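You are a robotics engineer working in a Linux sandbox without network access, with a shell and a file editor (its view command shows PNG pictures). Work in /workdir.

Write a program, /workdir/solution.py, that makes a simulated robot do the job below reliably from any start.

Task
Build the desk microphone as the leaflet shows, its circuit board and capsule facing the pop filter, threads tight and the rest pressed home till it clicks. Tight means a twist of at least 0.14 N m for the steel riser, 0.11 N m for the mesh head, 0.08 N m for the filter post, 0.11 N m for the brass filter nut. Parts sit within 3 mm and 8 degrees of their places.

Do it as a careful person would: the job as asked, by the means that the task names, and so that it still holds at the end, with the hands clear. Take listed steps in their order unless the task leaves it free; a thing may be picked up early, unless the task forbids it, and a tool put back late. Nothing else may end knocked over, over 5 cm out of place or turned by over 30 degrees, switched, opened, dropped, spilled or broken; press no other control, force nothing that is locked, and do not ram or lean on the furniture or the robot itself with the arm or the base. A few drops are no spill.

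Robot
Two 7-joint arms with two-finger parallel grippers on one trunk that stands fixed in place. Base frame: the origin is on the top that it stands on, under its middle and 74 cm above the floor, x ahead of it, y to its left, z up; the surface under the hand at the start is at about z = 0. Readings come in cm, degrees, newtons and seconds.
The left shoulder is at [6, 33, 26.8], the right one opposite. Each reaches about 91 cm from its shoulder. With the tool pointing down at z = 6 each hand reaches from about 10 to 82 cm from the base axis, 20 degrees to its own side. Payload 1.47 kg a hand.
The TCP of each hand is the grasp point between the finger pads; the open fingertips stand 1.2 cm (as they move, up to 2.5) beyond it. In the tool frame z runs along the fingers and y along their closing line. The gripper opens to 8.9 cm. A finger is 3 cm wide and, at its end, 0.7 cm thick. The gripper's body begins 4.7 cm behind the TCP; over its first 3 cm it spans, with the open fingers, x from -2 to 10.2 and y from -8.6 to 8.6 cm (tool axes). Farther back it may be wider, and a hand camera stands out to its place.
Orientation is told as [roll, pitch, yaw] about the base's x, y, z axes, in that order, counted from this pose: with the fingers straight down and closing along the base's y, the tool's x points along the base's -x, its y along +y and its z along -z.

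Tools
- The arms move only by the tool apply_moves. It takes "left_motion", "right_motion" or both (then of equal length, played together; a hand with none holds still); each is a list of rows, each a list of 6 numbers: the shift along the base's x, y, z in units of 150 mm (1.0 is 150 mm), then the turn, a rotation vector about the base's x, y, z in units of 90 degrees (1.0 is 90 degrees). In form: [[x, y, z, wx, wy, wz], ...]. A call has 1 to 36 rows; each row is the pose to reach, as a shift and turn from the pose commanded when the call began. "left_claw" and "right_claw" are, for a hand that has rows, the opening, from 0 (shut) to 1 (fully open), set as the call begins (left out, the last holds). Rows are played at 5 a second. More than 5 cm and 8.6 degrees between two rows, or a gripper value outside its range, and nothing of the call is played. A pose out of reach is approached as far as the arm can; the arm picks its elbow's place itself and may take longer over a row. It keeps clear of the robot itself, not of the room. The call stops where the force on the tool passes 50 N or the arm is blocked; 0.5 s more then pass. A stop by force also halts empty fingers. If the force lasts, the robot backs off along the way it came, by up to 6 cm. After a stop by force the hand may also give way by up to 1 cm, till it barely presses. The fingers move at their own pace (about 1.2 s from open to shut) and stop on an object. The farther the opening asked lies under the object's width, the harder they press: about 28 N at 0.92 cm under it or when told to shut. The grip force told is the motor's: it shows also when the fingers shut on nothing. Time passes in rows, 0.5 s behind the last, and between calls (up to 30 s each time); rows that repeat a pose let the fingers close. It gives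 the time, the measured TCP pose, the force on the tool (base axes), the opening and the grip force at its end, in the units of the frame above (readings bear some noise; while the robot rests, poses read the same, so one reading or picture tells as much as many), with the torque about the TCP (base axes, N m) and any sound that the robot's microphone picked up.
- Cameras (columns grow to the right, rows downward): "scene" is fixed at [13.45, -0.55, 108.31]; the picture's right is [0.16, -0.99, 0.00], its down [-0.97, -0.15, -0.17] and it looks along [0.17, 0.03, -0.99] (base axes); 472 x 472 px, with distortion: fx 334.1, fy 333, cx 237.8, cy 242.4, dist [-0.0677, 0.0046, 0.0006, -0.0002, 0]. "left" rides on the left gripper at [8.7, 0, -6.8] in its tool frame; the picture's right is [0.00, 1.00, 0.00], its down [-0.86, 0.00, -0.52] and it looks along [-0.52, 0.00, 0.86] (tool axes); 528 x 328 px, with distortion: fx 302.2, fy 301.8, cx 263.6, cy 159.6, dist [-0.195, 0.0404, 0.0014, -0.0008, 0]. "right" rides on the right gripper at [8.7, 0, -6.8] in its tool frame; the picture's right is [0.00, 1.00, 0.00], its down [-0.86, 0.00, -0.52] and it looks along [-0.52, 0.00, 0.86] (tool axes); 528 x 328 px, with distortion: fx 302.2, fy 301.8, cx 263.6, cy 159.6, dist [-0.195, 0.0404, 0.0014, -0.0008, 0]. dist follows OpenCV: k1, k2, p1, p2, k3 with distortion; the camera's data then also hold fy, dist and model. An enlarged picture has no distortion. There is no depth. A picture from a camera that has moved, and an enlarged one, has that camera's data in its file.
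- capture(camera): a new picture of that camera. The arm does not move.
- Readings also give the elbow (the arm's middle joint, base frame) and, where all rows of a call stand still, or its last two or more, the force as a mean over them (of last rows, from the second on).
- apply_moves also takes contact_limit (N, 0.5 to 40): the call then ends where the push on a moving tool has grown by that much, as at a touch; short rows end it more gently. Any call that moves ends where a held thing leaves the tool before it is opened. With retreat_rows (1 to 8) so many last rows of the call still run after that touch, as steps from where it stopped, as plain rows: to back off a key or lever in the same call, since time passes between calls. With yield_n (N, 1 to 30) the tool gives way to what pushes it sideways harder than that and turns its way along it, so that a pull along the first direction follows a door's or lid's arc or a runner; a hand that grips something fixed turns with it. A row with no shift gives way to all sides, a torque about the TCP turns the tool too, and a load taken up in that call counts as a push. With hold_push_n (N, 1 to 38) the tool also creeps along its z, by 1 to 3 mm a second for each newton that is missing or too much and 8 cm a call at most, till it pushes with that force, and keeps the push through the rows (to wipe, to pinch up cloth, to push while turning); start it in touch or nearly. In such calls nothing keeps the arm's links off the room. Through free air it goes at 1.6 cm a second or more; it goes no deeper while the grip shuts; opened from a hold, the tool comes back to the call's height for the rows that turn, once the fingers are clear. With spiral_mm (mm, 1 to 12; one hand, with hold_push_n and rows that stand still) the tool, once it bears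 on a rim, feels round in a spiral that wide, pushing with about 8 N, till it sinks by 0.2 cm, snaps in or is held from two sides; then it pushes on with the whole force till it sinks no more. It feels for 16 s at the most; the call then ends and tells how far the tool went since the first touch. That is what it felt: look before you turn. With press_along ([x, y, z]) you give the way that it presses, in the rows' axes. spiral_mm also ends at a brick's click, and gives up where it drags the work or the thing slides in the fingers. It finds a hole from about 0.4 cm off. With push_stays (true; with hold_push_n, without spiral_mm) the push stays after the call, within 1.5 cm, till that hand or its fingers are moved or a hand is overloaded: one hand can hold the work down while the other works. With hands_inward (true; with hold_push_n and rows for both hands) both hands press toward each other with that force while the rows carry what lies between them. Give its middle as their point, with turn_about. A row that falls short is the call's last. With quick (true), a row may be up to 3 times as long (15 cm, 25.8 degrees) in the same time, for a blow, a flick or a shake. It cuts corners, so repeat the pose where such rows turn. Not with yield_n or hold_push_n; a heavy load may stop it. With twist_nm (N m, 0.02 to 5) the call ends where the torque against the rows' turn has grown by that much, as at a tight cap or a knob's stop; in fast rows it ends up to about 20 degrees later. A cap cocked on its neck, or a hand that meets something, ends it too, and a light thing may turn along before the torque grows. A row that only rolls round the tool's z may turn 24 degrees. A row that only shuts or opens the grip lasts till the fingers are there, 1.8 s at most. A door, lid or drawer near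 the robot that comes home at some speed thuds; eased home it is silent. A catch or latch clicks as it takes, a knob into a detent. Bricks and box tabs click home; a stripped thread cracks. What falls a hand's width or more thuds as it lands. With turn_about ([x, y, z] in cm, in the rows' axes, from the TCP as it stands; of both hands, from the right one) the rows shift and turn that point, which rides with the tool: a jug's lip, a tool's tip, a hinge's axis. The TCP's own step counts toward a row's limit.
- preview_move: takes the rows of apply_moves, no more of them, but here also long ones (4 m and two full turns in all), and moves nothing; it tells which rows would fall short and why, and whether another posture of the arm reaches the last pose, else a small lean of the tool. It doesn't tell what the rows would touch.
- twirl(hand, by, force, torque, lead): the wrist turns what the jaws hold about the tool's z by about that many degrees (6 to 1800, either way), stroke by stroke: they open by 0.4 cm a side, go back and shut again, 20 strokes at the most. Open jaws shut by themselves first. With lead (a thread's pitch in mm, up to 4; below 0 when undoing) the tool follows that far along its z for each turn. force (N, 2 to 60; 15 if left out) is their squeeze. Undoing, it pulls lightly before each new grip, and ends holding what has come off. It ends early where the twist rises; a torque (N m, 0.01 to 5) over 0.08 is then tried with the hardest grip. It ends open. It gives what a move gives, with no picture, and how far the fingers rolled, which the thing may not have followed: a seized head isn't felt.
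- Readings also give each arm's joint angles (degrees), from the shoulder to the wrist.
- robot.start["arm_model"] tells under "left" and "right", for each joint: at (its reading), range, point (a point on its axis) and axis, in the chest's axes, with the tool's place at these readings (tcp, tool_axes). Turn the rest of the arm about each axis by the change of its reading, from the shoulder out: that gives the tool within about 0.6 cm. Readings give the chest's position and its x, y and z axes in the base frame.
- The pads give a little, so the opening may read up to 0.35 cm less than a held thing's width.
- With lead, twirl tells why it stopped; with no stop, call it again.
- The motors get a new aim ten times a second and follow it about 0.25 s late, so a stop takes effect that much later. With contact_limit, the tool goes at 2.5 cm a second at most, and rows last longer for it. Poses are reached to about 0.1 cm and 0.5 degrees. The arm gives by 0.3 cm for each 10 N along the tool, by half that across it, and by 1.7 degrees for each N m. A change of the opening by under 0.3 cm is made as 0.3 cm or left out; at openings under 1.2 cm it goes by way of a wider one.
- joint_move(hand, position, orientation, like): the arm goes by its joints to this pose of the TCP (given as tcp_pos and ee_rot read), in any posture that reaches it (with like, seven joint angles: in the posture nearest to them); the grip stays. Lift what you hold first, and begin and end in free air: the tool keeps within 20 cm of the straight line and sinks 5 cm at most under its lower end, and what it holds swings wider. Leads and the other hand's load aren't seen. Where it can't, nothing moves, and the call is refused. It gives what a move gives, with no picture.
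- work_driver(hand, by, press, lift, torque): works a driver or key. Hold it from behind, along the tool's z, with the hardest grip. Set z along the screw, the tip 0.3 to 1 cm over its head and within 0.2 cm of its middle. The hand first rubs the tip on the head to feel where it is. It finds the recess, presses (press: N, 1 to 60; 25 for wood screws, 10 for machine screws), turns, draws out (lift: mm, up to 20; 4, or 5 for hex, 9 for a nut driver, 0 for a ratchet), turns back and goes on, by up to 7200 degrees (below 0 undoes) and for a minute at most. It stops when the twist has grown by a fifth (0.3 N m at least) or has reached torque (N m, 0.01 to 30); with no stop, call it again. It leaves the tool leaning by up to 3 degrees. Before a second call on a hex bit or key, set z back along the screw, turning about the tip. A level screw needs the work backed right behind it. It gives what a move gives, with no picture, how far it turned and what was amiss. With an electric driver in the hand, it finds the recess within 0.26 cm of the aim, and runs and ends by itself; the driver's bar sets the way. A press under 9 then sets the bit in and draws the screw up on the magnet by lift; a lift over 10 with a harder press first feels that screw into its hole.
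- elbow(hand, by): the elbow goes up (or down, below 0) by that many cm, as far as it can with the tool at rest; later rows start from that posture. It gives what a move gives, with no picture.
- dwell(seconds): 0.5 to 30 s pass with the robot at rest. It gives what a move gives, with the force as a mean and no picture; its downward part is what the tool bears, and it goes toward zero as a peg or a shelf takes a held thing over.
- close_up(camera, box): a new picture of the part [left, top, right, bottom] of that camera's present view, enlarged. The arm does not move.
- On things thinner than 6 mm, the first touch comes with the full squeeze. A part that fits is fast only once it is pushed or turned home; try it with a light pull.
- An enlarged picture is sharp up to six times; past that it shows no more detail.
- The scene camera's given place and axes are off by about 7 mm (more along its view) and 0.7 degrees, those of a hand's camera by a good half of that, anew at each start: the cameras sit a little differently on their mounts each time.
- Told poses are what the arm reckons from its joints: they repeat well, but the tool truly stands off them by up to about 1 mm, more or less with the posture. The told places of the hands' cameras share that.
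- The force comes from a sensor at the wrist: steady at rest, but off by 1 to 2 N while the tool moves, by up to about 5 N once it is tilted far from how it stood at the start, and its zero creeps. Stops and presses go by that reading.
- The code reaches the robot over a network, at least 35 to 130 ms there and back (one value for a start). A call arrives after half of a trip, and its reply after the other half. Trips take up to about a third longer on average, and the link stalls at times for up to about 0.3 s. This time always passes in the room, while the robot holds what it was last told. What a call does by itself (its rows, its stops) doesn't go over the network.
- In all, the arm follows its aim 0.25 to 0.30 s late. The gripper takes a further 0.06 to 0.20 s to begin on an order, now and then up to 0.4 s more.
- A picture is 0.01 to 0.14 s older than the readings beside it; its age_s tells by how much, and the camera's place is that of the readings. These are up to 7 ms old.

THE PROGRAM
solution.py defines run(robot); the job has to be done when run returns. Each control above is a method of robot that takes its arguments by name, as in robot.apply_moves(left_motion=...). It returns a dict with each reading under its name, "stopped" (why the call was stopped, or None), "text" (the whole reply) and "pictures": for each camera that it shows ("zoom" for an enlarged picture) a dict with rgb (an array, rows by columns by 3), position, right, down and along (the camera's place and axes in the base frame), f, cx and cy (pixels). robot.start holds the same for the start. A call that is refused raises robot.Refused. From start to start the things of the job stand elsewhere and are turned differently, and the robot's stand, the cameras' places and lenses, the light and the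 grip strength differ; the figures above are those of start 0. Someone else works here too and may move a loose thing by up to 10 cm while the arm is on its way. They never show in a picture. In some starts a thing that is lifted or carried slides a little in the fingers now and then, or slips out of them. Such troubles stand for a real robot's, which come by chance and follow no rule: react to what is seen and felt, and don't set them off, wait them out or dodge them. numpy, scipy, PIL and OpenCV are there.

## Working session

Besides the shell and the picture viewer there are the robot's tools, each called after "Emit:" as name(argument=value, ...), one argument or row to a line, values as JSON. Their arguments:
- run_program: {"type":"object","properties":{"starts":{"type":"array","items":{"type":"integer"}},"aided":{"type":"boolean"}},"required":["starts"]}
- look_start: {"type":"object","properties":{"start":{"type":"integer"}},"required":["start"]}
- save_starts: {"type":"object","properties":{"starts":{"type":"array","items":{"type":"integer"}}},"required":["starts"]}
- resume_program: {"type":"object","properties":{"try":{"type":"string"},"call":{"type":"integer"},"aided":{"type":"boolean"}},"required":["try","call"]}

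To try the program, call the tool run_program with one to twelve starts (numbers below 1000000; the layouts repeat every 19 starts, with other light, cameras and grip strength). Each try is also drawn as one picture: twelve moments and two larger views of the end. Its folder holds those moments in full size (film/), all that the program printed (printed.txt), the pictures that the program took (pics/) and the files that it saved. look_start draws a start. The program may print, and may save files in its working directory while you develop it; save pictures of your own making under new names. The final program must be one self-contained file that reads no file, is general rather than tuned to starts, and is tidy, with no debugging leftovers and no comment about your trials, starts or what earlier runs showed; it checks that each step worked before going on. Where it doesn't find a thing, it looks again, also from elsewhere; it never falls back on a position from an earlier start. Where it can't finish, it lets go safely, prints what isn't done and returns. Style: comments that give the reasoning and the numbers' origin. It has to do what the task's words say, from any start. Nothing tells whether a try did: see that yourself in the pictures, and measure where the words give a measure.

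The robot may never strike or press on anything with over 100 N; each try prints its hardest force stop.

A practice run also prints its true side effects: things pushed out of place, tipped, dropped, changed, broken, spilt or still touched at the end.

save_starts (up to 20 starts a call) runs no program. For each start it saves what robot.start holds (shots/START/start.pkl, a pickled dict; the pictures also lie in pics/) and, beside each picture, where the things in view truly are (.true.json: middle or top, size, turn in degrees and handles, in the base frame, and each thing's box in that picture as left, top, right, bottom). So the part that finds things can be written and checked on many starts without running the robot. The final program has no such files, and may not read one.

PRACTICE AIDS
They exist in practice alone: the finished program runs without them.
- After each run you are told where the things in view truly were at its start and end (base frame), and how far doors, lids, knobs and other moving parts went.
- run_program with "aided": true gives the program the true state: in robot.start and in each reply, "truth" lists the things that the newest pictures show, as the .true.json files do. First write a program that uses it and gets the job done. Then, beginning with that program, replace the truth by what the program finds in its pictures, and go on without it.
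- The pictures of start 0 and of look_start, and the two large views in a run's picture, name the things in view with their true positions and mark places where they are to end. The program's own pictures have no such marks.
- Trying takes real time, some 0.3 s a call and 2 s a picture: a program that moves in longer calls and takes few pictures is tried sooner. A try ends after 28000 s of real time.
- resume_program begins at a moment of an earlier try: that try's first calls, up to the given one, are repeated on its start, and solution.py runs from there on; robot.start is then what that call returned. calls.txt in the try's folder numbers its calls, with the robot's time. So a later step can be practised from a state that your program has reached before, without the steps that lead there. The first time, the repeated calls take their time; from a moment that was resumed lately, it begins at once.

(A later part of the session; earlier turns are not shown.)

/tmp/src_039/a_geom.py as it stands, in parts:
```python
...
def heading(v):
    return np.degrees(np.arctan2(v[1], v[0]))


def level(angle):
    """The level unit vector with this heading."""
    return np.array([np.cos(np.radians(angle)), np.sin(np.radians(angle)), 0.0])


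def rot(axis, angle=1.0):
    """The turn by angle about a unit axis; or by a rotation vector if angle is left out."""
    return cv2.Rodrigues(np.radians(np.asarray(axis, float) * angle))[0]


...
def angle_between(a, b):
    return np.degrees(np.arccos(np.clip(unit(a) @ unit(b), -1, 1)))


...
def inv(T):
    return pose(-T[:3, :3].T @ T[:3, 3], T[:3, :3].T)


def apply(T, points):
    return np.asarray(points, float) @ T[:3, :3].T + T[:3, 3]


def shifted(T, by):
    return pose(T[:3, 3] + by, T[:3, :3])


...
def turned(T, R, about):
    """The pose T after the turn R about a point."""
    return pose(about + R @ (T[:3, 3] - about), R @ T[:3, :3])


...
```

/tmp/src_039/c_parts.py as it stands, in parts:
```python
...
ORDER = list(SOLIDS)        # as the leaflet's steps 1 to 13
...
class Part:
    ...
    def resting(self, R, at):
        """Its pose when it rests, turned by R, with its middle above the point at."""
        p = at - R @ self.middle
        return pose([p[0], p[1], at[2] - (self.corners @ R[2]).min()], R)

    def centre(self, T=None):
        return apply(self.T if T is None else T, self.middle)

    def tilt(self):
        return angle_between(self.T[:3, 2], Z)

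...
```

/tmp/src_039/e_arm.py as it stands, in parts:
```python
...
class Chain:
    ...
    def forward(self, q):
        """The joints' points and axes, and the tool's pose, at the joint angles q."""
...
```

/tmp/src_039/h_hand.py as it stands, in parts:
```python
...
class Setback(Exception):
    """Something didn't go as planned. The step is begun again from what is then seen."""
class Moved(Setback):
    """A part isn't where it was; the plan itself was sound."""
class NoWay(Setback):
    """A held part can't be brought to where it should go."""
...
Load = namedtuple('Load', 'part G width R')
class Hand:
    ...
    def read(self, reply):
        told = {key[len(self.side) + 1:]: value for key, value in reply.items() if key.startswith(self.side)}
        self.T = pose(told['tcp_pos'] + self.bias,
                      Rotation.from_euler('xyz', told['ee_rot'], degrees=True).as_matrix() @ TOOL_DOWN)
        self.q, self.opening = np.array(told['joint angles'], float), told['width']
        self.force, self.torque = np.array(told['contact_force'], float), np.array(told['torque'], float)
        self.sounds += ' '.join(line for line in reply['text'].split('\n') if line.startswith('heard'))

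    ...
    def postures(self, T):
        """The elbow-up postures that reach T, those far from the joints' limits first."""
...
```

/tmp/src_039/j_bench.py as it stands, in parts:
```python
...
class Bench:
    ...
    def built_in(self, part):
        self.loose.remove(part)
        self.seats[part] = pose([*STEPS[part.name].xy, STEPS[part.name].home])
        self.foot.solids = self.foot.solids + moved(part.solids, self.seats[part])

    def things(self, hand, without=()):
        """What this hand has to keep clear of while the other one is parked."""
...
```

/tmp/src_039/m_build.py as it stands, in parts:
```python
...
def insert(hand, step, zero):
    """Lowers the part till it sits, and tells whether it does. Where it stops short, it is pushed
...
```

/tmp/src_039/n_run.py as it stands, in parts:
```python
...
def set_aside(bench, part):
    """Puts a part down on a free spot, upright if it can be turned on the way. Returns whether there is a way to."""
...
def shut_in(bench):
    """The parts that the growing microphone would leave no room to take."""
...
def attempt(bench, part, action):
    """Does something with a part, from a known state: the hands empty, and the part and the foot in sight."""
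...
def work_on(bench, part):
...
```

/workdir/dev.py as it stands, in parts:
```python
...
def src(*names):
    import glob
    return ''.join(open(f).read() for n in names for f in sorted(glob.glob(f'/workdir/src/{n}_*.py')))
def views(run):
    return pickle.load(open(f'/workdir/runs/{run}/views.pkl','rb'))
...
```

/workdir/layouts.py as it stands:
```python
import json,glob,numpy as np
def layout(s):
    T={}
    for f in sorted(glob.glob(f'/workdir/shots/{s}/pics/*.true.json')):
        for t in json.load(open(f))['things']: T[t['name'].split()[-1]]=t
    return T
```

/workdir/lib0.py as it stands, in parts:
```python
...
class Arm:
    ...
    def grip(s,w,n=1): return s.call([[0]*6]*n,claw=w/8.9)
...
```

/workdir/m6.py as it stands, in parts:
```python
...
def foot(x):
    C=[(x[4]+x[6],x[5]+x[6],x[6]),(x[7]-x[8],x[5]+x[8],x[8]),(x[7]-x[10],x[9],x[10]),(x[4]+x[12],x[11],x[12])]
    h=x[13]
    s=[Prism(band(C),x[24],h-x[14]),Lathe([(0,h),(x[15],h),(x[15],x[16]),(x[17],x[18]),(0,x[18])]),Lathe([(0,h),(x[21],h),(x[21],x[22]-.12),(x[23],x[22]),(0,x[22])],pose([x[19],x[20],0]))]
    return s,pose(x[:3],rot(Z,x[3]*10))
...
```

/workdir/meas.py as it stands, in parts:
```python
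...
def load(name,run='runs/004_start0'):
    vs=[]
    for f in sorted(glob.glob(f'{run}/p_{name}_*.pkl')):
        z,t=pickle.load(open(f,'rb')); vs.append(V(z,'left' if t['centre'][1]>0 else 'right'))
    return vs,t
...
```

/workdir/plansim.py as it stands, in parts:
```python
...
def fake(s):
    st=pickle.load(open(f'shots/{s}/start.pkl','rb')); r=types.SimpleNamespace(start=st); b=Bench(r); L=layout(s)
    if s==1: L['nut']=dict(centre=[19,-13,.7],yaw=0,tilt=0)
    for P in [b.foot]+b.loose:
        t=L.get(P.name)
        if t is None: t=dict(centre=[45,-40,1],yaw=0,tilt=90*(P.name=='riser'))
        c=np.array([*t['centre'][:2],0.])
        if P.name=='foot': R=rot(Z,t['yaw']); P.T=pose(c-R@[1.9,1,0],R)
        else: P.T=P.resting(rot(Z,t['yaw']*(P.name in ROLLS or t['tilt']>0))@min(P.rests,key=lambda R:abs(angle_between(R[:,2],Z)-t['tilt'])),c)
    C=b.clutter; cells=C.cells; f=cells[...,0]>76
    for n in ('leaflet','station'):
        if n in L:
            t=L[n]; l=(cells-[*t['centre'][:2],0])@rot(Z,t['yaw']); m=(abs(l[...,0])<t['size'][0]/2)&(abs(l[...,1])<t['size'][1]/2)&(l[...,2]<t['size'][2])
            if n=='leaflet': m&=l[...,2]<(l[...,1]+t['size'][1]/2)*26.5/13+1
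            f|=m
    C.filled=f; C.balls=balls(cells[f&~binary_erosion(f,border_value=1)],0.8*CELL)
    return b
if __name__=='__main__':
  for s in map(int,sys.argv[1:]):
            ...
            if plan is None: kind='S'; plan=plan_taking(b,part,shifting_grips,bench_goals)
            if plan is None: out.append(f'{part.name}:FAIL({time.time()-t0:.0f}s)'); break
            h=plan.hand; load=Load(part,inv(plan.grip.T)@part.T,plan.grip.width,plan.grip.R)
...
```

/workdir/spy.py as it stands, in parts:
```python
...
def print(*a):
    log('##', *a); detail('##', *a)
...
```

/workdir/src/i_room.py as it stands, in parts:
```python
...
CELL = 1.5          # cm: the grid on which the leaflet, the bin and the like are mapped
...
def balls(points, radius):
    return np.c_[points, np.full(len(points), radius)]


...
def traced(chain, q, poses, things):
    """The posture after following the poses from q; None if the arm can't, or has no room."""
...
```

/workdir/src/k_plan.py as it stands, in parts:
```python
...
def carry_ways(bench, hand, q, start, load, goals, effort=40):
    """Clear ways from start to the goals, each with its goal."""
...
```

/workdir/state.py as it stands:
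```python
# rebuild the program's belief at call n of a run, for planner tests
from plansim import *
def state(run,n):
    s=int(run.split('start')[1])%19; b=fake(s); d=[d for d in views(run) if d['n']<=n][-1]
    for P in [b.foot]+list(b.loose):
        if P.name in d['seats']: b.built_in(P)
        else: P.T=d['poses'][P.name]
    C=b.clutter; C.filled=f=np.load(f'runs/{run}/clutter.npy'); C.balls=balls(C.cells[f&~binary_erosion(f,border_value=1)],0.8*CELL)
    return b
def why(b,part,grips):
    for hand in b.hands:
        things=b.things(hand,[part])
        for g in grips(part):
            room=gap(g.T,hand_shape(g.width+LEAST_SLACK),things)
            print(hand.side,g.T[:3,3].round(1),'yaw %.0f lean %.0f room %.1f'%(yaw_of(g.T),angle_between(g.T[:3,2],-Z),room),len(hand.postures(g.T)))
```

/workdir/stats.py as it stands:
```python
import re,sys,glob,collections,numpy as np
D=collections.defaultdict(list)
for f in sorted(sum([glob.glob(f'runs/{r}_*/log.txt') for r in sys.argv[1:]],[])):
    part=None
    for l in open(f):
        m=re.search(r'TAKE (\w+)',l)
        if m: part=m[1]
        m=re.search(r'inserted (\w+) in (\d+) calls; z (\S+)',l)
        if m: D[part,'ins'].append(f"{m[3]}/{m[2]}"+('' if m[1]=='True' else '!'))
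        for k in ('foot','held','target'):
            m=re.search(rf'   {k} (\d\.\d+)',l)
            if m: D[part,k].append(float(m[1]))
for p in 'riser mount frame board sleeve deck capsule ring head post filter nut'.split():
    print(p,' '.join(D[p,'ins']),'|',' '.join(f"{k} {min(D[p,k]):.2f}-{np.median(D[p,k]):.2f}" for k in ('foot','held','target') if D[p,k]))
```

```bash
cd /workdir && sed -n 60,112p spy.py; python3 - <<'E'
from layouts import layout
for s in range(19):
    L=layout(s); print(s,[n for n in 'foot riser mount frame board sleeve deck capsule ring head post filter nut'.split() if n not in L],end='; ')
E
```

```text
            if after: after(r, pre, *a)
            return r
        finally: S.stack.pop()
    if owner is None: globals()[name] = g
    else: setattr(owner, name, g)
_view = Hand.view
def view(self, points=None, margin=1.0):
    v = _view(self, points, margin); b = S.bench
    S.views.append(dict(n=S.n, tag='/'.join(S.stack), side=self.side, jpg=cv2.imencode('.png', v.rgb)[1], f=v.focal, c=v.centre, dist=v.dist, T=self.T, mount=self.mount, cast=self.cast, opening=self.opening, q=self.q,
                        truth=S.truth, part=getattr(S, 'part', None), load=self.load and (self.load.part.name, *self.load[1:]), poses={p.name: p.T for p in [b.foot] + b.loose}, seats={p.name: s for p, s in b.seats.items()}))
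    return v
Hand.view = view
def _take(bench, plan):
    S.part = plan.part.name
    log('TAKE', plan.part.name, plan.hand.side, plan.grips.__name__, 'at', plan.grip.T[:3, 3].round(1), 'yaw %.0f lean %.0f' % (yaw_of(plan.grip.T), angle_between(plan.grip.T[:3, 2], -Z)), 'w %.2f/%.2f' % (plan.grip.width, plan.opening))
spy_on(None, 'take', _take, lambda r, pre, b, p: log('   taken w', p.hand.opening, err(p.part, p.hand.T @ p.hand.load.G, p.hand.T[:3, :3])))
spy_on(Bench, 'confirm', None, lambda r, pre, b, h, p, riv: log('   confirm', p.name, r, len(riv), '%.2f' % p.merit, err(p, p.T, h.T[:3, :3])))
spy_on(Bench, 'identify', None, lambda r, pre, b, h, parts, o, at, *a: None if len(a) > 1 else log('   identify', at.round(0)[:2], r and f'{r.name} {r.merit:.2f} {err(r, r.T)}'))
spy_on(Hand, 'calibrate', None, lambda r, pre, h: log('   calibrate', h.side, r, (inv(TOLD_MOUNT) @ h.mount)[:3, 3], rotvec(inv(TOLD_MOUNT) @ h.mount), h.cast))
spy_on(None, 'measure_foot', None, lambda r, pre, b, h: log('   foot %.2f' % r, err(b.foot, b.foot.T, h.T[:3, :3])))
spy_on(None, 'measure_held', lambda h, *a: err(h.load.part, h.T @ h.load.G, h.T[:3, :3]), lambda r, pre, h, *a: log('   held %.2f' % r, pre, '->', err(h.load.part, h.T @ h.load.G, h.T[:3, :3])))
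def _target(r, pre, b, h, step):
    t = S.truth.get('foot')
    if t: log('   target %.2f' % r[1], (apply(r[0], [*step.xy, 0]) - (np.multiply(t['centre'], [1, 1, 0]) + rot(Z, t['yaw']) @ [step.xy[0] - 1.9, step.xy[1] - 1.0, 0])) @ h.T[:3, :3])
spy_on(None, 'measure_target', None, _target)
spy_on(None, 'insert', lambda h, s, z: S.n, lambda r, pre, h, s, z: log('   inserted', r, 'in', S.n - pre, 'calls; z %.2f' % ((h.T @ h.load.G)[2, 3] - s.sits), err(h.load.part, h.T @ h.load.G, h.T[:3, :3])))
def _built(r, pre, b, h):
    t = S.truth.get(S.part, {}); p = [p for p in b.seats if p.name == S.part][0]
    log('   BUILT', S.part, err(p, b.foot.T @ b.seats[p]))
spy_on(None, 'build_in', None, _built)
spy_on(None, 'put_down', None, lambda r, pre, b, h: log('   put down', [err(p, p.T) + str(p.T is not None and p.centre().round(0)) for p in b.loose if p.name == S.part]))
for _n in ('carry', 'measure_seated', 'square_filter', 'aim', 'press', 'let_go', 'snap_in'): spy_on(None, _n)
for _n in ('look', 'search', 'withdraw', 'park'): spy_on(Bench, _n)
spy_on(None, 'shut_in', None, lambda r, pre, b: log('   shut in', [p.name for p in r]))
spy_on(None, 'press', None, lambda r, pre, h, z: r or log('   NO CLICK'))
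for _n in ('run_down', 'draw_up', 'regrip', 'back_off'): spy_on(Wrench, _n)
def _fe(r, pre, b, h):
    t, f = S.truth.get('filter'), S.truth.get('foot')
    log('   filter_error %.1f' % r, t and f and (wrap(t['yaw'] - f['yaw']), t['tilt']))
spy_on(None, 'filter_error', None, _fe)
def _survey(r, pre, b): np.save('clutter.npy', b.clutter.filled)
spy_on(Bench, 'survey', None, _survey)
def final():
    f = S.seen.get('foot'); out = []
    if not f: return
    R = rot(Z, f['yaw']); o = np.multiply(f['centre'], [1, 1, 0]) - R @ [1.9, 1.0, 0]
    for name, step in STEPS.items():
        t = S.seen.get(name)
        if t is None: out.append(name + ':unseen'); continue
        d = (np.array(t['centre']) - o) @ R - Part(name).middle - [*step.xy, step.home]
        out.append(f"{name} {d.round(1)} t{t['tilt']}" + (f" y{wrap(t['yaw'] - f['yaw'], PERIOD.get(name, 360)):.0f}" if name in ROLLS else ''))
    log('FINAL', '; '.join(out))
_init = Bench.__init__
0 []; 1 ['nut']; 2 ['riser']; 3 []; 4 []; 5 []; 6 []; 7 []; 8 []; 9 []; 10 []; 11 []; 12 []; 13 []; 14 []; 15 []; 16 []; 17 []; 18 ['filter']; 
```

```bash
cd /workdir && cat > stress.py <<'E'
# offline stress test of the planner: real beliefs after the survey, random moves and drops
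from dev import *
import sys,time,types,os,glob
exec(src(*'abcdefghijklmn'))
def belief(s):
    fn=f'/tmp/belief{s}.pkl'
    if not os.path.exists(fn):
        run=sorted(glob.glob(f'runs/*_start{s}/clutter.npy'))[-1].split('/')[1]
        d=next(d for d in views(run) if 'take' in d['tag'])
        pickle.dump((d['poses'],np.load(f'runs/{run}/clutter.npy')),open(fn,'wb'))
    poses,f=pickle.load(open(fn,'rb'))
    b=Bench(types.SimpleNamespace(start=pickle.load(open(f'shots/{s}/start.pkl','rb'))))
    for P in [b.foot]+b.loose: P.T=poses[P.name]
    C=b.clutter; C.filled=f; C.balls=balls(C.cells[f&~binary_erosion(f,border_value=1)],0.8*CELL)
    b.search=lambda: None
    return b
def free(b,part,T):
    pts=apply(T,part.cloud); th=b.things(b.hands[0],[part]); th=th[th[:,2]-th[:,3]<pts[:,2].max()+1]
    c=part.centre(T)
    return c[0]>3 and c[0]<68 and abs(c[1])<62 and (cdist(pts[::5],th[:,:3])-th[:,3]).min()>0.1 and cdist(pts[::5,:2],apply(b.foot.T,b.foot.cloud)[::5,:2]).min()>0.3
class G: pass
def take(b,plan):
    p=plan.part; h=plan.hand
    if p.name==G.moved:
        G.moved=None
        for _ in range(30):
            T=turned(p.T,rot(Z,G.rng.uniform(-40,40)),p.centre()); T=shifted(T,G.rng.uniform(5,10)*level(G.rng.uniform(0,360)))
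            if free(b,p,T): p.T=T; G.out.append('(moved)'); raise Moved('x')
    G.plan=plan; h.load=Load(p,inv(plan.grip.T)@p.T,plan.grip.width,plan.grip.R)
def go(b,h,goals,kind):
    plan=G.plan; load=h.load; p=load.part
    q=traced(h.chain,plan.q,plan.descent+plan.approach,np.array([[0,0,99,0.]]))
    if q is None: G.out.append('NOTRACE'); q=h.postures(plan.grip.T)[0]
    w=next(carry_ways(b,h,q,plan.grip.T,load,goals(b,h,load)),None); h.load=None
    G.out.append(f'{p.name[:3]}:{kind}{h.side[0]}')
    if w is None: G.out.append('NOCARRY'); p.shunned.append((h,plan.grip.T)); raise NoWay('nocarry')
    if G.rng.random()<G.slips:
        at=w[0][G.rng.integers(len(w[0]))][:3,3]*[1,1,0]
        for _ in range(30):
            T=p.resting(rot(Z,G.rng.uniform(0,360))@p.rests[G.rng.integers(len(p.rests))],at+G.rng.normal(size=3)*[6,6,0])
            if free(b,p,T): p.T=T; p.shunned=[]; G.out.append('(drop %.0f)'%p.tilt()); raise Setback('slip')
    return p,w[1][-1]@load.G
def put_down(b,h):
    p,T=go(b,h,bench_goals,'T' if G.plan.grips is next_grips and G.plan.part.tilt()>5 else 'S')
    R=min(p.rests,key=lambda R:abs(angle_between(R[:,2],Z)-angle_between(T[:3,2],Z))+0.1*angle_between(R[2],T[2,:3]))
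    if abs(R[2,2]-T[2,2])>0.03: G.out.append('(tips %.0f)'%angle_between(T[:3,2],Z)); T=p.resting(rot(Z,heading(T[:3,2])-heading(R[:,2]))@R,p.centre(T)*[1,1,0])
    p.T=T; p.shunned=[]
def build_in(b,h):
    p,T=go(b,h,seat_goals,'B'); b.built_in(p)
_print=print
def print(*a): pass
def trial(s,seed,slips=0.12):
    b=belief(s); G.rng=np.random.default_rng([s,seed]); G.out=[]; G.moved=G.rng.choice(ORDER[1:]) if seed else None; G.slips=slips*bool(seed); t0=time.time(); res='ok'
    try:
        for part in shut_in(b): any(attempt(b, part, lambda: set_aside(b, part)) for _ in range(6))
        for part in list(b.loose): work_on(b,part)
    except GiveUp as e:
        res='FAIL '+str(e)+' at %s tilt %.0f'%(part.centre().round(0),part.tilt())
        pickle.dump(({p.name:p.T for p in [b.foot]+b.loose},[p.name for p in b.seats]),open(f'/tmp/fail_{s}_{seed}.pkl','wb'))
    _print(s,seed,res,'|',' '.join(G.out),f'{time.time()-t0:.0f}s',flush=True)
def failed(s,seed):
    b=belief(s); poses,seats=pickle.load(open(f'/tmp/fail_{s}_{seed}.pkl','rb'))
    for P in list(b.loose):
        if P.name in seats: b.built_in(P)
        else: P.T=poses[P.name]
    return b
if __name__=='__main__':
    for seed in map(int,sys.argv[1:]):
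        for s in range(19): trial(s,seed)
E
OMP_NUM_THREADS=1 timeout 200 python3 -c "
from stress import *
for s in range(19): belief(s)
" ; (OMP_NUM_THREADS=1 timeout 3000 python3 stress.py 0 2 4 > /tmp/st_a.txt 2>&1 &) ; (OMP_NUM_THREADS=1 timeout 3000 python3 stress.py 1 3 5 > /tmp/st_b.txt 2>&1 &) ; sleep 120; cat /tmp/st_a.txt /tmp/st_b.txt | cut -c1-250
```

```text
0 0 ok | ris:Tl ris:Bl mou:Bl fra:Tr fra:Bl boa:Br sle:Bl dec:Bl cap:Tr cap:Br rin:Bl hea:Tr hea:Br pos:Br fil:Br nut:Bl 9s
1 0 ok | ris:Tl ris:Bl mou:Bl fra:Tl fra:Bl boa:Bl sle:Bl dec:Br cap:Tl cap:Bl rin:Bl hea:Tl hea:Bl pos:Bl fil:Bl nut:Bl 18s
2 0 ok | ris:Tl ris:Bl mou:Bl fra:Tr fra:Br boa:Bl sle:Bl dec:Sr dec:Bl cap:Tr cap:Br rin:Br hea:Tr hea:Br pos:Br fil:Bl nut:Br 20s
3 0 ok | ris:Tr ris:Br mou:Bl fra:Tr fra:Br boa:Bl sle:Bl dec:Br cap:Tl cap:Bl rin:Sl rin:Bl hea:Sr NOTRACE hea:Tr hea:Br pos:Br fil:Bl nut:Bl 9s
4 0 ok | fra:Sr hea:Sl ris:Tr ris:Br mou:Br fra:Tr fra:Br boa:Br sle:Bl dec:Bl cap:Sr cap:Tr cap:Br rin:Br hea:Tl hea:Br pos:Br fil:Sr fil:Br nut:Br 6s
5 0 ok | ris:Tl ris:Bl mou:Bl fra:Tr fra:Br boa:Bl sle:Br dec:Br cap:Tr cap:Br rin:Bl hea:Tr hea:Br pos:Br fil:Br nut:Br 8s
6 0 ok | ris:Tl ris:Bl mou:Bl fra:Tl fra:Bl boa:Br sle:Bl dec:Bl cap:Tr cap:Br rin:Br hea:Tr hea:Br pos:Br fil:Br nut:Sr nut:Br 10s
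7 0 ok | ris:Sl ris:Tl ris:Bl mou:Bl fra:Tl fra:Bl boa:Bl sle:Br dec:Bl cap:Tr cap:Br rin:Bl hea:Tr hea:Br pos:Br fil:Bl nut:Br 8s
8 0 ok | ris:Sl ris:Tl ris:Bl mou:Bl fra:Tr fra:Bl boa:Bl sle:Bl dec:Bl cap:Sr cap:Tr cap:Br rin:Br hea:Tl hea:Bl pos:Bl fil:Br nut:Bl 8s
9 0 ok | fra:Sl dec:Sl ris:Tr ris:Br mou:Tl (tips 79) mou:Tl mou:Bl fra:Tl fra:Br boa:Bl sle:Bl dec:Tl (tips 47) dec:Bl cap:Tr cap:Br rin:Bl hea:Tr hea:Br pos:Br fil:Bl nut:Bl 10s
0 1 ok | ris:Tl ris:Bl mou:Bl fra:Tr (drop 90) fra:Sl (drop 0) fra:Br boa:Br sle:Bl (drop 90) sle:Tl (tips 180) sle:Tl (tips 180) sle:Tl (tips 180) sle:Tl sle:Bl dec:Bl (moved) cap:Tr cap:Br rin:Bl (drop 90) rin:Tl (drop 90) rin:Tl (tips 160) rin:Tl 
1 1 ok | ris:Tl ris:Bl mou:Bl fra:Tl fra:Bl (drop 90) fra:Tl fra:Bl boa:Bl sle:Bl (drop 90) sle:Tl sle:Bl dec:Br (moved) cap:Sl cap:Tl cap:Bl rin:Bl hea:Tl hea:Bl (drop 180) hea:Tl (tips 79) hea:Tl hea:Bl pos:Bl fil:Bl nut:Bl 26s
2 1 FAIL there is no way to take the capsule at [21. -4.  1.] tilt 99 | ris:Tl ris:Bl mou:Bl fra:Tr (drop 0) fra:Br (moved) boa:Br sle:Bl dec:Sr dec:Bl cap:Tr (drop 99) cap:Tr cap:Br (drop 99) fil:Sl nut:Sr hea:Tr pos:Sr 15s
3 1 FAIL there is no way to take the nut at [47.  3.  1.] tilt 0 | ris:Tr ris:Br mou:Bl fra:Tr fra:Br boa:Bl sle:Bl dec:Br cap:Tl cap:Bl rin:Sl rin:Bl hea:Sr NOTRACE hea:Tr (drop 180) hea:Tr (tips 79) hea:Tr hea:Br pos:Br fil:Bl (moved) nut:Bl (drop 
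4 1 ok | fra:Sr hea:Sl ris:Tr (drop 0) ris:Bl mou:Br (drop 180) mou:Tl (tips 79) mou:Tl mou:Bl fra:Tr fra:Br boa:Br (drop 90) boa:Tr boa:Br sle:Bl (moved) dec:Bl cap:Sr cap:Tr cap:Br rin:Br hea:Tl (drop 90) hea:Tl hea:Bl pos:Br fil:Sr fil:Br nut:Br 9
5 1 ok | ris:Tl ris:Bl (moved) mou:Br fra:Tr (drop 0) fra:Br (drop 0) fra:Br boa:Bl sle:Br (drop 90) sle:Tl sle:Bl dec:Br cap:Tr (drop 99) cap:Sr cap:Tr cap:Br rin:Bl hea:Tr (drop 0) hea:Br pos:Br fil:Br nut:Br 9s
6 1 ok | (moved) ris:Tl ris:Bl mou:Bl fra:Tl fra:Bl boa:Br (drop 90) boa:Tr (drop 90) boa:Sl boa:Tl boa:Bl sle:Bl dec:Bl cap:Tr cap:Br (drop 180) cap:Tr (tips 79) cap:Tr (drop 180) cap:Tr (tips 79) cap:Tr cap:Br rin:Br hea:Tr hea:Br pos:Br fil:Br nut
```

```bash
cd /workdir && timeout 200 python3 stats.py 039 2>&1 | tail -50 | cut -c1-230
```

```text
riser -0.15/4 -0.08/3 -0.10/3 -0.20/4 -0.09/3 -0.02/3 -0.06/3 -0.15/3 -0.12/3 -0.11/3 -0.13/4 -0.07/3 | foot 0.49-0.86 held 0.46-0.54 target 0.63-0.77
mount -0.07/3 -0.01/3 0.01/3 -0.02/3 0.01/3 0.01/3 -0.04/3 0.02/3 -0.04/3 0.02/3 -0.00/3 0.01/3 | foot 0.67-0.86 held 0.58-0.60 target 0.45-0.61
frame -0.02/4 0.04/3 0.01/3 0.06/4 0.05/4 0.00/3 0.03/4 -0.01/3 -0.01/3 -0.03/3 0.04/3 0.00/3 | foot 0.67-0.81 held 0.51-0.58 target 0.56-0.61
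board -0.03/6 0.01/10 -0.03/3 -0.01/3 0.01/4 0.00/4 -0.04/3 0.07/9 0.00/6 -0.01/3 -0.04/6 0.02/3 | foot 0.72-0.77 held 0.38-0.45 target 0.55-0.59
sleeve -0.16/4 -0.08/4 -0.04/4 -0.06/4 -0.10/4 -0.06/4 -0.14/4 -0.06/4 -0.09/4 -0.07/4 -0.08/4 -0.07/4 | foot 0.64-0.81 held 0.60-0.66 target 0.41-0.54
deck -0.18/3 -0.05/3 -0.06/3 -0.14/3 -0.02/3 -0.04/3 -0.06/3 -0.06/3 -0.01/3 -0.00/3 -0.05/3 | foot 0.61-0.74 held 0.56-0.62 target 0.43-0.52
capsule 0.05/3 0.02/3 0.02/4 0.06/3 -0.36/3 0.01/3 0.02/3 0.03/3 -0.01/3 0.03/3 0.01/3 | foot 0.63-0.74 held 0.27-0.39 target 0.53-0.57
ring 0.01/4 -0.00/4 0.04/4 -0.00/4 0.02/4 0.00/4 -0.03/4 0.01/4 -0.03/4 0.02/4 -0.04/4 | foot 0.58-0.72 held 0.54-0.71 target 0.49-0.57
head -0.03/3 0.05/3 0.03/3 0.00/3 0.00/3 -0.07/3 -0.07/3 0.04/3 -0.05/3 0.01/3 -0.04/3 | foot 0.52-0.68 held 0.36-0.46 target 0.53-0.56
post -0.01/3 -0.07/3 0.23/27 -0.06/3 -0.00/3 -0.02/3 -0.02/3 -0.04/3 -0.04/3 -0.06/3 0.01/3 | foot 0.64-0.73 held 0.37-0.51 target 0.37-0.55
filter 0.07/6 0.20/3 0.12/3 0.06/3 0.13/3 0.23/6 0.06/3 0.15/3 2.69/21! 2.66/21! 0.08/3 0.07/3 | foot 0.54-0.67 held 0.44-0.59 target 0.27-0.33
nut 0.14/3 -0.07/3 0.01/3 -0.21/3 -0.20/3 0.01/3 -0.00/3 -0.17/3 -0.03/3 -0.01/3 | foot 0.38-0.56 held 0.45-0.55 target 0.17-0.25
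```

```bash
cd /workdir && grep -l "inserted False" runs/039_*/log.txt; grep -A22 "TAKE filter" runs/039_start7/log.txt | cut -c1-190 | head -40
```

```text
runs/039_start7/log.txt
[614 1081s] TAKE filter left next_grips at [29.9 -4.2  6.3] yaw 21 lean 0 w 0.56/2.36
[625 1097s]    confirm filter True 2 1.35 [-0.07  0.02  0.05] tilt 0.1/0 yaw -0.1
[628 1104s]    taken w 0.57 [-0.1   0.05  0.04] tilt 0.0/0 yaw 0.0
[632 1117s]    foot 0.67 [0.13 0.01 0.1 ] tilt 0.2/0 yaw 0.1
[633 1117s]    held 0.50 [0.11 0.07 0.11] tilt 0.5/0 yaw -0.1 -> [0.06 0.04 0.09] tilt 1.4/0 yaw -0.2
[635 1121s]    held 0.70 [0.02 0.05 0.06] tilt 0.2/2 yaw -0.1 -> [ 0.61 -0.01 -0.64] tilt 10.1/2 yaw -0.2
[636 1121s]    target 0.37 [ 0.17 -0.04  0.06]
[659 1160s]    inserted False in 21 calls; z 2.69 [ 0.63  0.11 -0.72] tilt 0.6/11 yaw 0.3
[661 1162s]    foot 0.67 [ 0.13 -0.01  0.1 ] tilt 0.2/0 yaw 0.1
[662 1162s]    held 0.44 [ 0.67  0.05 -0.69] tilt 11.5/1 yaw 0.0 -> [ 0.43  0.01 -0.52] tilt 7.3/1 yaw 0.0
[664 1166s]    held 0.59 [ 0.4   0.04 -0.48] tilt 0.1/8 yaw -0.0 -> [ 0.64  0.04 -0.68] tilt 4.0/8 yaw -0.2
[665 1166s]    target 0.29 [ 0.09 -0.01  0.07]
[688 1206s]    inserted False in 21 calls; z 2.66 [ 0.69 -0.   -0.69] tilt 0.7/11 yaw -0.2
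[690 1208s]    foot 0.67 [ 0.11 -0.01  0.1 ] tilt 0.1/0 yaw 0.0
[691 1208s]    held 0.44 [ 0.7   0.02 -0.76] tilt 11.1/0 yaw -0.3 -> [ 0.45  0.02 -0.57] tilt 7.1/0 yaw -0.2
[693 1212s]    held 0.65 [ 0.41 -0.06 -0.5 ] tilt 0.3/7 yaw -0.0 -> [-0.11 -0.    0.22] tilt 10.1/7 yaw 0.0
[694 1212s]    target 0.36 [ 0.06 -0.03  0.07]
[699 1224s]    inserted True in 3 calls; z 0.08 [-0.1   0.08  0.24] tilt 0.3/2 yaw 0.0
[703 1229s] ## seated filter 0.65
[703 1229s]    BUILT filter [0.44 0.53 0.44] tilt 0.1/11 yaw 0.0
[703 1229s] TAKE nut right next_grips at [ 30.3 -29.3   3. ] yaw -170 lean 0 w 2.00/3.80
[712 1242s]    identify [ 45. -64.] None
[715 1245s]    confirm nut True 1 1.35 [ 0.1 -0.1 -0. ] tilt 0.0/0
```

```bash
cd /workdir && awk '/^\[(57[0-9]|5[89][0-9]|6[0-9][0-9]) /' runs/039_start12/log.txt | cut -c1-170 | grep -v "MOVES \(riser\|mount\|frame\|deck\|caps\|head\)" | head -40; echo; awk '/^\[(39[0-9]|4[0-9][0-9]|50[0-9]) /' runs/039_start15/log.txt | cut -c1-170 | head -50
```

```text
[573 950s]    confirm filter True 1 1.12 [-0.07 -0.08  0.05] tilt 0.1/0 yaw -0.1
[574 950s]    confirm post True 3 1.24 [-0.12 -0.12 -0.  ] tilt 0.1/0
[577 956s]    taken w 1.41 [-0.11 -0.08 -0.02] tilt 0.0/0
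[579 958s]    STOP stopped in row 6 (right hand): the held thing left the tool; the commanded pose is now the measured one build_in/carry
[580 960s] ## Setback: the post has shifted in the fingers.
[582 962s]    STOP stopped in row 6 (right hand): the held thing left the tool; the commanded pose is now the measured one put_down/carry
[583 964s] ## Setback: the post slipped out of the fingers.
[589 970s]    identify [ 55. -18.] post 1.18 [-0.08  0.04 -0.03] tilt 93.8/93
[589 970s] TAKE post right next_grips at [ 53.4 -18.2   3. ] yaw -206 lean 28 w 1.30/3.10
[596 975s]    confirm post True 3 0.93 [0.07 0.03 0.03] tilt 93.8/93
[599 982s]    taken w 1.41 [ 0.07  0.03 -0.02] tilt 93.8/93
[607 1009s]    put down ['[0. 0. 0.] tilt 0.0/0[23. 18.  7.]']
[607 1009s] TAKE post right next_grips at [23.  18.  12.4] yaw -106 lean 0 w 1.35/3.15
[617 1019s]    confirm post True 3 1.23 [-0.01 -0.14 -0.  ] tilt 0.1/0
[620 1026s]    taken w 1.37 [-0.01 -0.1  -0.01] tilt 0.1/0
[623 1034s]    foot 0.64 [-0.27 -0.11  0.13] tilt 0.3/0 yaw -0.4
[624 1034s]    held 0.52 [-0.06 -0.05 -0.36] tilt 0.5/0 -> [ 0.12 -0.1  -0.35] tilt 1.3/0
[625 1034s]    target 0.47 [-0.27 -0.04  0.09]
[654 1107s]    inserted True in 27 calls; z 0.23 [ 0.26 -0.09 -0.25] tilt 2.2/0
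[656 1115s]    MOVES foot [33.4, -4.1, 1.4] -> [33.7, -3.9, 1.4] tilt 0 build_in/run_down

[390 644s]    held 0.40 [0.13 0.15 0.02] tilt 0.3/0 yaw 0.1 -> [0.09 0.16 0.01] tilt 0.2/0 yaw 0.1
[391 644s]    target 0.54 [0.01 0.31 0.07]
[396 654s]    inserted True in 3 calls; z 0.01 [ 0.04  0.23 -0.02] tilt 0.3/0 yaw 0.5
[410 670s]    BUILT capsule [ 0.09  0.19 -0.09] tilt 0.2/0 yaw 0.8
[410 670s] TAKE ring right next_grips at [18.4 10.2  2.5] yaw -110 lean 0 w 4.16/5.96
[420 679s]    confirm ring True 5 1.35 [0.27 0.06 0.  ] tilt 0.0/0
[423 686s]    taken w 4.12 [ 0.17  0.04 -0.01] tilt 0.0/0
[427 697s]    foot 0.83 [-0.01 -0.22  0.13] tilt 0.2/0 yaw -0.2
[428 697s]    held 0.69 [-0.07 -0.13  0.06] tilt 0.1/0 -> [-0.13 -0.13  0.07] tilt 0.4/0
[429 697s]    target 0.58 [-0.17 -0.21  0.07]
[435 712s]    inserted True in 4 calls; z 0.00 [-0.18 -0.18  0.03] tilt 0.2/0
[439 715s] ## seated ring 0.69
[439 715s]    BUILT ring [ 0.12  0.06 -0.1 ] tilt 0.2/0
[439 715s] TAKE head left next_grips at [ 15.7 -23.3   3. ] yaw -142 lean 35 w 4.06/5.22
[450 735s]    confirm head True 4 0.84 [0.03 0.02 0.07] tilt 90.0/90
[453 743s]    taken w 4.09 [ 0.12  0.02 -0.  ] tilt 90.0/90
[455 750s]    HEARD heard: thud put_down/carry
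[455 750s]    STOP stopped in row 33 (left hand): the held thing left the tool; the commanded pose is now the measured one put_down/carry
[456 752s] ## Setback: the head slipped out of the fingers.
[463 764s]    identify [ 5. 15.] head 1.15 [ 0.06  0.09 -0.07] tilt 90.0/90
[463 764s] TAKE head right shifting_grips at [ 5.7 14.3  2.7] yaw -162 lean 20 w 5.50/7.30
[470 773s]    confirm head True 4 1.14 [ 0.18 -0.12  0.01] tilt 90.0/90
[473 781s]    taken w 5.49 [ 0.21 -0.14 -0.03] tilt 90.0/90
[481 799s]    put down ['[ 0.4   0.   -0.07] tilt 90.0/90[20. 12.  2.]']
[481 799s] TAKE head right next_grips at [20.3 12.8  2.9] yaw -112 lean 35 w 4.06/5.86
[491 809s]    confirm head True 4 1.02 [0.2  0.01 0.07] tilt 90.0/90
[494 816s]    taken w 4.03 [ 0.15  0.06 -0.15] tilt 89.8/90
[503 844s]    MOVES deck [41.0, 2.6, 15.4] -> [40.8, 2.9, 15.3] tilt 0 put_down/let_go
[503 844s]    MOVES capsule [41.0, 2.5, 17.9] -> [40.8, 2.9, 17.8] tilt 0 put_down/let_go
[503 844s]    put down ['[-0.1  -0.5  -0.05] tilt 0.0/0[20. 12.  3.]']
[503 844s] TAKE head right next_grips at [20.  12.   4.9] yaw -102 lean 0 w 4.00/5.80
```

```bash
cd /workdir && awk '/^\[(49[4-9]|50[0-3]) /' runs/039_start15/detail.txt | cut -c1-200; cat > /tmp/t.py <<'E'
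from dev import *
for d in views('039_start15'):
    if 440<d['n']<520 and 'deck' in d['truth']: print(d['n'],d['side'],d['tag'],d['truth']['deck']['centre'],d['truth']['deck']['tilt'],d['truth'].get('foot',{}).get('centre'))
E
timeout 300 python3 -c "import sys; sys.path.insert(0,'.'); exec(open('/tmp/t.py').read())"; cat held.py; grep -n "" runs/039_start15/calls.txt | sed -n 494,503p | cut -c1-200
```

```text
[494 816s] take a r 1 {'right_claw': 0.0} [19.98 12.92  2.97] [  -0.1  -35.  -112.4] F [ 0.1 -0.5  1.4] tz -0.02 w 4.03 | [19.6, 12.0, 2.0] -22.0 90 
[496 823s] carry a r 29 {} [20.74 12.09 10.99] [-0.1  7.1  7.8] F [ 0.2 -0.3  0.4] tz -0.01 w 4.0 | [20.8, 12.0, 9.5] 122.0 50 
[497 826s] carry a r 13 {} [20.79 11.98  6.27] [ 0.  54.6  7.8] F [0.  0.  0.5] tz 0.01 w 4.0 | [19.7, 11.8, 5.2] 132.0 2 
[498 831s] put_down a r 28 {'contact_limit': 2.5} [21.4  12.64  4.9 ] [ 1.9 53.1  9.3] F [ 0.1 -0.2  0.6] tz -0.03 w 4.0 | [20.4, 12.5, 3.9] 132.0 4 stopped in row 22 (right hand): the arm was blocked
[499 836s] put_down a r 19 {'contact_limit': 2.5} [21.49 13.1   4.48] [ 2.8 52.5 10.1] F [ 0.1 -0.1  0.5] tz 0.0 w 4.0 | [20.5, 12.9, 3.4] 132.0 5 stopped in row 19 (right hand): the arm was blocked (
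[500 840s] put_down a r 18 {'contact_limit': 2.5} [20.9  12.85  3.89] [ 2.  53.3 10.1] F [ 0.3 -0.1  0.6] tz -0.01 w 4.0 | [19.9, 12.7, 2.9] 133.0 4 
[501 841s] put_down a r 3 {} [20.91 12.84  3.88] [ 2.  53.3 10.1] F [ 0.2 -0.1  0.7] tz -0.01 w 4.0 | [19.9, 12.7, 2.9] 133.0 4 
[502 842s] let_go a r 1 {'right_claw': 0.63} [20.95 12.86  3.93] [ 2.5 53.3 10.5] F [ 0.1 -0.1  0.9] tz 0.0 w 5.64 | [20.0, 12.7, 2.8] 134.0 0 
[503 844s] let_go a r 6 {} [20.9  11.94  8.84] [ 0.2 54.4  8.1] F [ 0.2 -0.1  0.7] tz -0.01 w 5.64 | [20.1, 12.5, 2.8] 132.0 0 
447 left take/look [40.8, 2.9, 15.3] 0 [39.4, 1.3, 1.4]
449 left take/look [40.8, 2.9, 15.3] 0 [39.4, 1.3, 1.4]
450 left take/confirm/identify [40.8, 2.9, 15.3] 0 [39.4, 1.3, 1.4]
462 right search/look [40.8, 2.9, 15.3] 0 [39.4, 1.3, 1.4]
463 right search/look/identify [40.8, 2.9, 15.3] 0 [39.4, 1.3, 1.4]
467 right take/look [40.8, 2.9, 15.3] 0 [39.4, 1.3, 1.4]
469 right take/look [40.8, 2.9, 15.3] 0 [39.4, 1.3, 1.4]
470 right take/confirm/identify [40.8, 2.9, 15.3] 0 [39.4, 1.3, 1.4]
488 right take/look [40.8, 2.9, 15.3] 0 [39.4, 1.3, 1.4]
490 right take/look [40.8, 2.9, 15.3] 0 [39.4, 1.3, 1.4]
491 right take/confirm/identify [40.8, 2.9, 15.3] 0 [39.4, 1.3, 1.4]
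510 right take/look [40.8, 2.9, 15.3] 0 [39.4, 1.2, 1.4]
512 right take/look [40.8, 2.9, 15.3] 0 [39.4, 1.2, 1.4]
513 right take/confirm/identify [40.8, 2.9, 15.3] 0 [39.4, 1.2, 1.4]
519 right build_in/aim/measure_foot [40.8, 2.9, 15.3] 0 [39.4, 1.2, 1.4]
import re,sys,glob,numpy as np
n=0
for f in sorted(sum([glob.glob(f'runs/{r}_*/log.txt') for r in sys.argv[1:]],[])):
    part=None
    for l in open(f):
        m=re.search(r'TAKE (\w+)',l)
        if m: part=m[1]
        if '   held ' in l and 'truth' not in l:
            a,b=[np.array(x.split(),float) for x in re.findall(r'\[([-\d. ]+)\]',l)[-2:]]; n+=1
            if abs(a).max()>0.27 or abs(b).max()>0.27 or abs(a-b)[2]>0.13: print(f[5:-8],part,l.strip()[:140])
print(n)
494:494 816.5 s apply_moves
495:495 816.8 s preview_move
496:496 823.3 s apply_moves
497:497 826.5 s apply_moves
498:498 831.3 s apply_moves
499:499 835.9 s apply_moves
500:500 840.1 s apply_moves
501:501 841.2 s apply_moves
502:502 842.4 s apply_moves
503:503 844.2 s apply_moves
```

```bash
cd /workdir && cat > solution.py <<'E'
import pickle
def run(robot):
    s=robot.start
    print({k:v for k,v in s.items() if k.startswith('right') and k!='pictures'})
    r=robot.capture(camera='scene')
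    z=robot.close_up(camera='scene',box=[120,80,330,290])
    l=robot.capture(camera='left')
    pickle.dump({k:v for k,v in s.items() if k!='pictures'},open('s.pkl','wb'))
E
cat /tmp/st_a.txt /tmp/st_b.txt | grep -c . ; cat /tmp/st_a.txt /tmp/st_b.txt | grep -E "FAIL|Error|Trace" | cut -c1-120
```

```text
27
2 1 FAIL there is no way to take the capsule at [21. -4.  1.] tilt 99 | ris:Tl ris:Bl mou:Bl fra:Tr (drop 0) fra:Br (mov
3 1 FAIL there is no way to take the nut at [47.  3.  1.] tilt 0 | ris:Tr ris:Br mou:Bl fra:Tr fra:Br boa:Bl sle:Bl dec:
9 1 FAIL there is no way to take the deck at [ 8. -5.  2.] tilt 107 | fra:Sl dec:Sl ris:Tr ris:Br mou:Tl (tips 79) mou:T
```

Emit:
resume_program(
  try="039_start15",
  call=498,
  aided=true,
)

```text
start 15: the program ran to its end; ended at 832 s after 3 calls; force stops 0; side effects: dm head is still touched; picture: runs/040_start15/film.png
truly, at the start (base frame, cm): cast microphone foot middle [39.4, 1.2, 1.4], turned -156.0 degrees; circuit board middle [36.6, 35.2, 2.0], turned 179.0 degrees; blue body sleeve middle [38.4, 51.7, 2.5], turned 53.0 degrees; red trim ring middle [18.2, 10.4, 0.3], turned 125.0 degrees; pop filter middle [22.9, -29.6, 3.9], turned -12.0 degrees; steel riser middle [27.2, 19.5, 1.1], turned -7.0 degrees; shock mount middle [15.0, 22.1, 1.3], turned 118.0 degrees; microphone frame middle [40.9, 25.4, 2.0], turned 94.0 degrees; copper capsule deck middle [24.5, -16.5, 1.4], turned -60.0 degrees; gold capsule middle [46.6, -23.0, 0.7], turned -83.0 degrees; mesh head middle [14.8, -23.9, 2.1], turned 37.0 degrees; filter post middle [52.3, -12.8, 7.2], turned -57.0 degrees; brass filter nut middle [26.5, -9.5, 0.7], turned 81.0 degrees; leaflet middle [64.0, 17.4, 13.3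], turned -93.0 degrees
truly, at the end (base frame, cm): cast microphone foot middle [39.4, 1.3, 1.4], turned -156.0 degrees; blue body sleeve middle [40.8, 2.9, 11.8], turned -104.0 degrees; red trim ring middle [40.8, 2.9, 14.9], turned -32.0 degrees; pop filter middle [22.9, -29.6, 3.9], turned -12.0 degrees; shock mount middle [40.8, 2.9, 6.9], turned -40.0 degrees; microphone frame middle [40.8, 2.9, 10.6], turned 23.0 degrees; copper capsule deck middle [40.8, 2.9, 15.3], turned 164.0 degrees; mesh head middle [20.4, 12.5, 3.9], turned 132.0 degrees; brass filter nut middle [26.5, -9.5, 0.7], turned 81.0 degrees; leaflet middle [64.0, 17.4, 13.3], turned -93.0 degrees
truly, parts that move: solder station heat knob turns from 0 (shut) to 270 (open) degrees: 0 at the start, 0 to 0 on the way, 0 at the end
{'right_tcp_pos': [21.4, 12.64, 4.91], 'right_ee_rot': [1.9, 53.1, 9.3], 'right_contact_force': [0.1, -0.2, 0.6], 'right_torque': [0.04, -0.11, -0.03], 'right_width': 4.0, 'right_gripper_force': 27.1, 'right_joint angles': [41.5, 45.8, 16.2, 91.7, 26.6, 82.8, -144.4], 'right_elbow': [23.4, -15.6, 43.61], "right joints allow a turn about the tool's z of": [340.0, -80.0]}
```

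View /workdir/runs/040_start15/film.png

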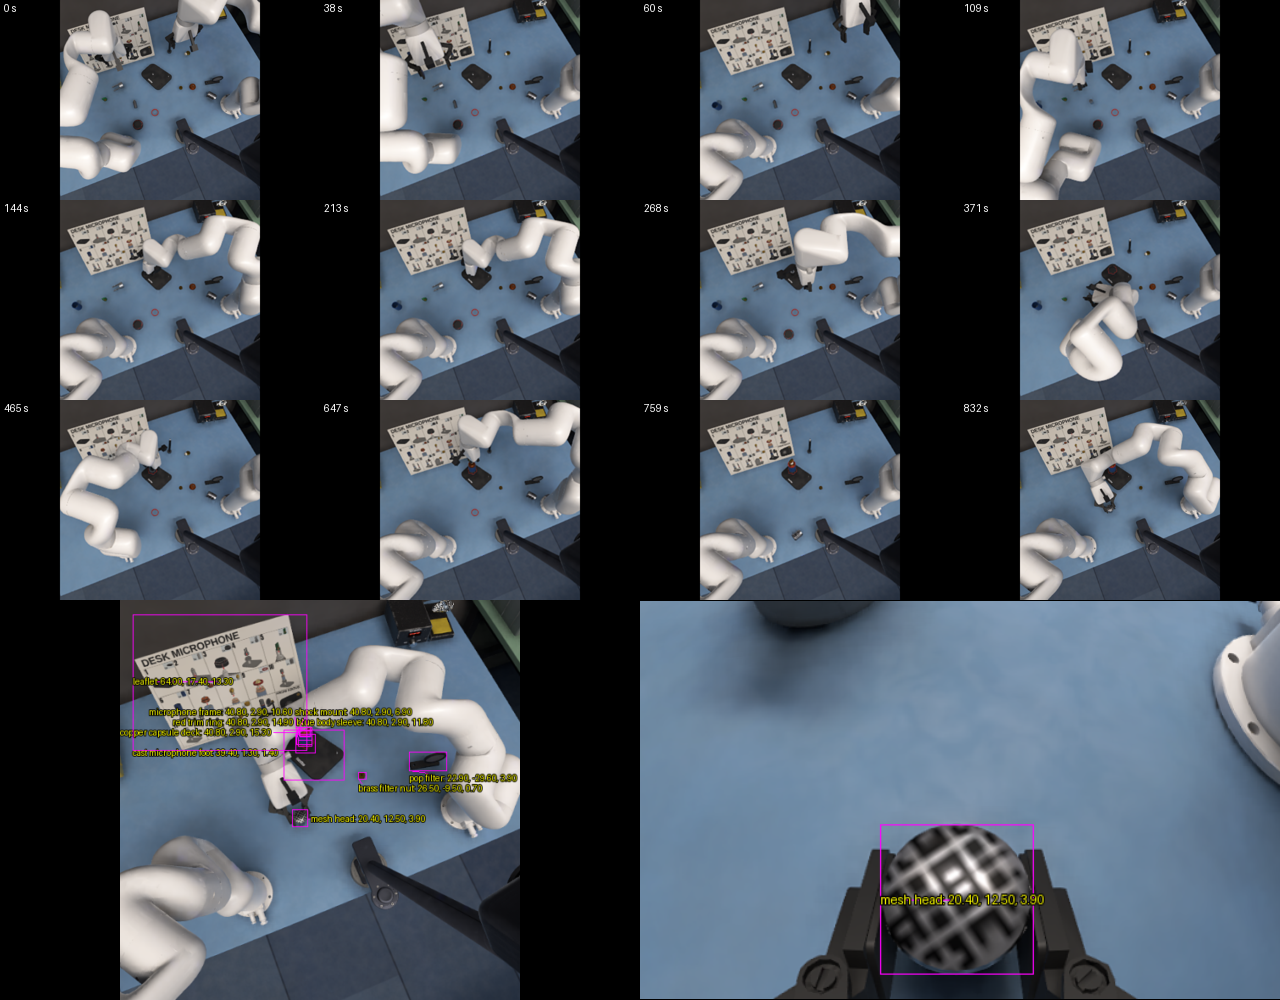

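```bash
cd /workdir && ls runs/040_start15/pics; cat > /tmp/t.py <<'E'
from state import *
b=state('039_start15',491); h=b.hands[1]
q=np.array([41.5, 45.8, 16.2, 91.7, 26.6, 82.8, -144.4])
P,A,T=h.chain.forward(q); print(P.round(1)); print(A.round(2)); print(T.round(2))
arm = np.vstack([np.linspace(P[1], P[3], 4)[2:], np.linspace(P[3], P[4], 6)[1:], P[6] - 9 * T[:3, 2]])
th=b.things(h,[p for p in b.loose if p.name=='head']); d=cdist(th[:,:3],arm)-th[:,3:]
print(arm.round(1), d.min(0).round(1), th[d.min(1).argmin()])
E
timeout 300 python3 -c "import sys; sys.path.insert(0,'.'); exec(open('/tmp/t.py').read())"
```

```text
550_scene.json
550_scene.png
551_zoom.json
551_zoom.png
552_left.json
552_left.png
[[  6.  -33.   26.8]
 [  6.  -33.   26.8]
 [ 21.7 -19.1  47.2]
 [ 23.4 -15.6  43.6]
 [ 37.9  10.   24.6]
 [ 37.9  10.   24.6]
 [ 33.3  14.1  13.9]]
[[ 0.    0.    1.  ]
 [-0.66  0.75  0.  ]
 [ 0.54  0.47  0.7 ]
 [-0.78  0.59  0.2 ]
 [ 0.3   0.64 -0.71]
 [-0.45  0.75  0.48]
 [-0.79 -0.1  -0.6 ]]
[[-0.59 -0.13 -0.79 21.39]
 [-0.1   0.99 -0.1  12.65]
 [ 0.8   0.02 -0.6   4.89]
 [ 0.    0.    0.    1.  ]]
[[ 17.6 -21.4  38. ]
 [ 23.4 -15.6  43.6]
 [ 26.3 -10.5  39.8]
 [ 29.2  -5.4  36. ]
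 [ 32.1  -0.2  32.2]
 [ 35.    4.9  28.4]
 [ 37.9  10.   24.6]
 [ 40.4  15.   19.3]] [13.8 23.8 27.  21.5 15.5 10.4  8.4 10.6] [40.406  3.784 19.216  0.15 ]
```

View /workdir/runs/040_start15/pics/551_zoom.png

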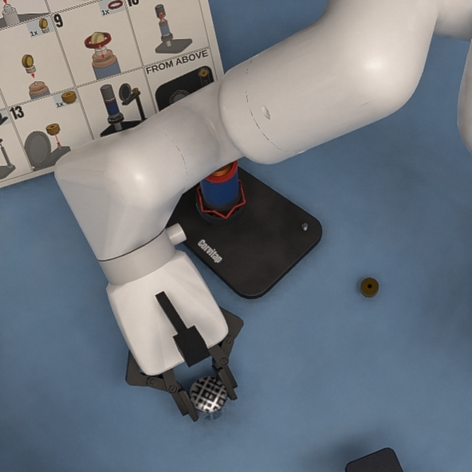

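```bash
cd /workdir && cat > /tmp/t.py <<'E'
from state import *
import json
b=state('039_start15',491); h=b.hands[1]
q=np.array([41.5, 45.8, 16.2, 91.7, 26.6, 82.8, -144.4])
P,A,T=h.chain.forward(q)
j=json.load(open('runs/040_start15/pics/551_zoom.json')); print(j.keys())
j=j.get('camera',j)
im=cv2.resize(cv2.imread('runs/040_start15/pics/551_zoom.png'),None,fx=2,fy=2)
R=np.array([j['right'],j['down'],j['along']]); p=np.array(j['position'])
def circ(c,r,col):
    l=R@(c-p); u=2*np.array([j['cx']+j['f']*l[0]/l[2],j['cy']+j['f']*l[1]/l[2]]); cv2.circle(im,tuple(u.round().astype(int)),int(2*j['f']*r/l[2]),col,1)
for s in (0,6,12,18,24,30): circ(P[4]-s*A[4],4.5,(0,0,255))
for s in (0,6): circ(P[4]-s*A[4]-4*A[5],4.5,(0,200,0))
circ(P[6]-9*T[:3,2],4.5,(255,0,0)); circ(T[:3,3]-27*T[:3,2],4.2,(255,0,255))
circ(np.array([40.8,2.9,19.2]),1.4,(0,255,255))
cv2.imwrite('/tmp/m.png',im)
E
timeout 300 python3 -c "import sys; sys.path.insert(0,'.'); exec(open('/tmp/t.py').read())"
```

```text
dict_keys(['position', 'right', 'down', 'along', 'f', 'cx', 'cy', 'age_s'])
```

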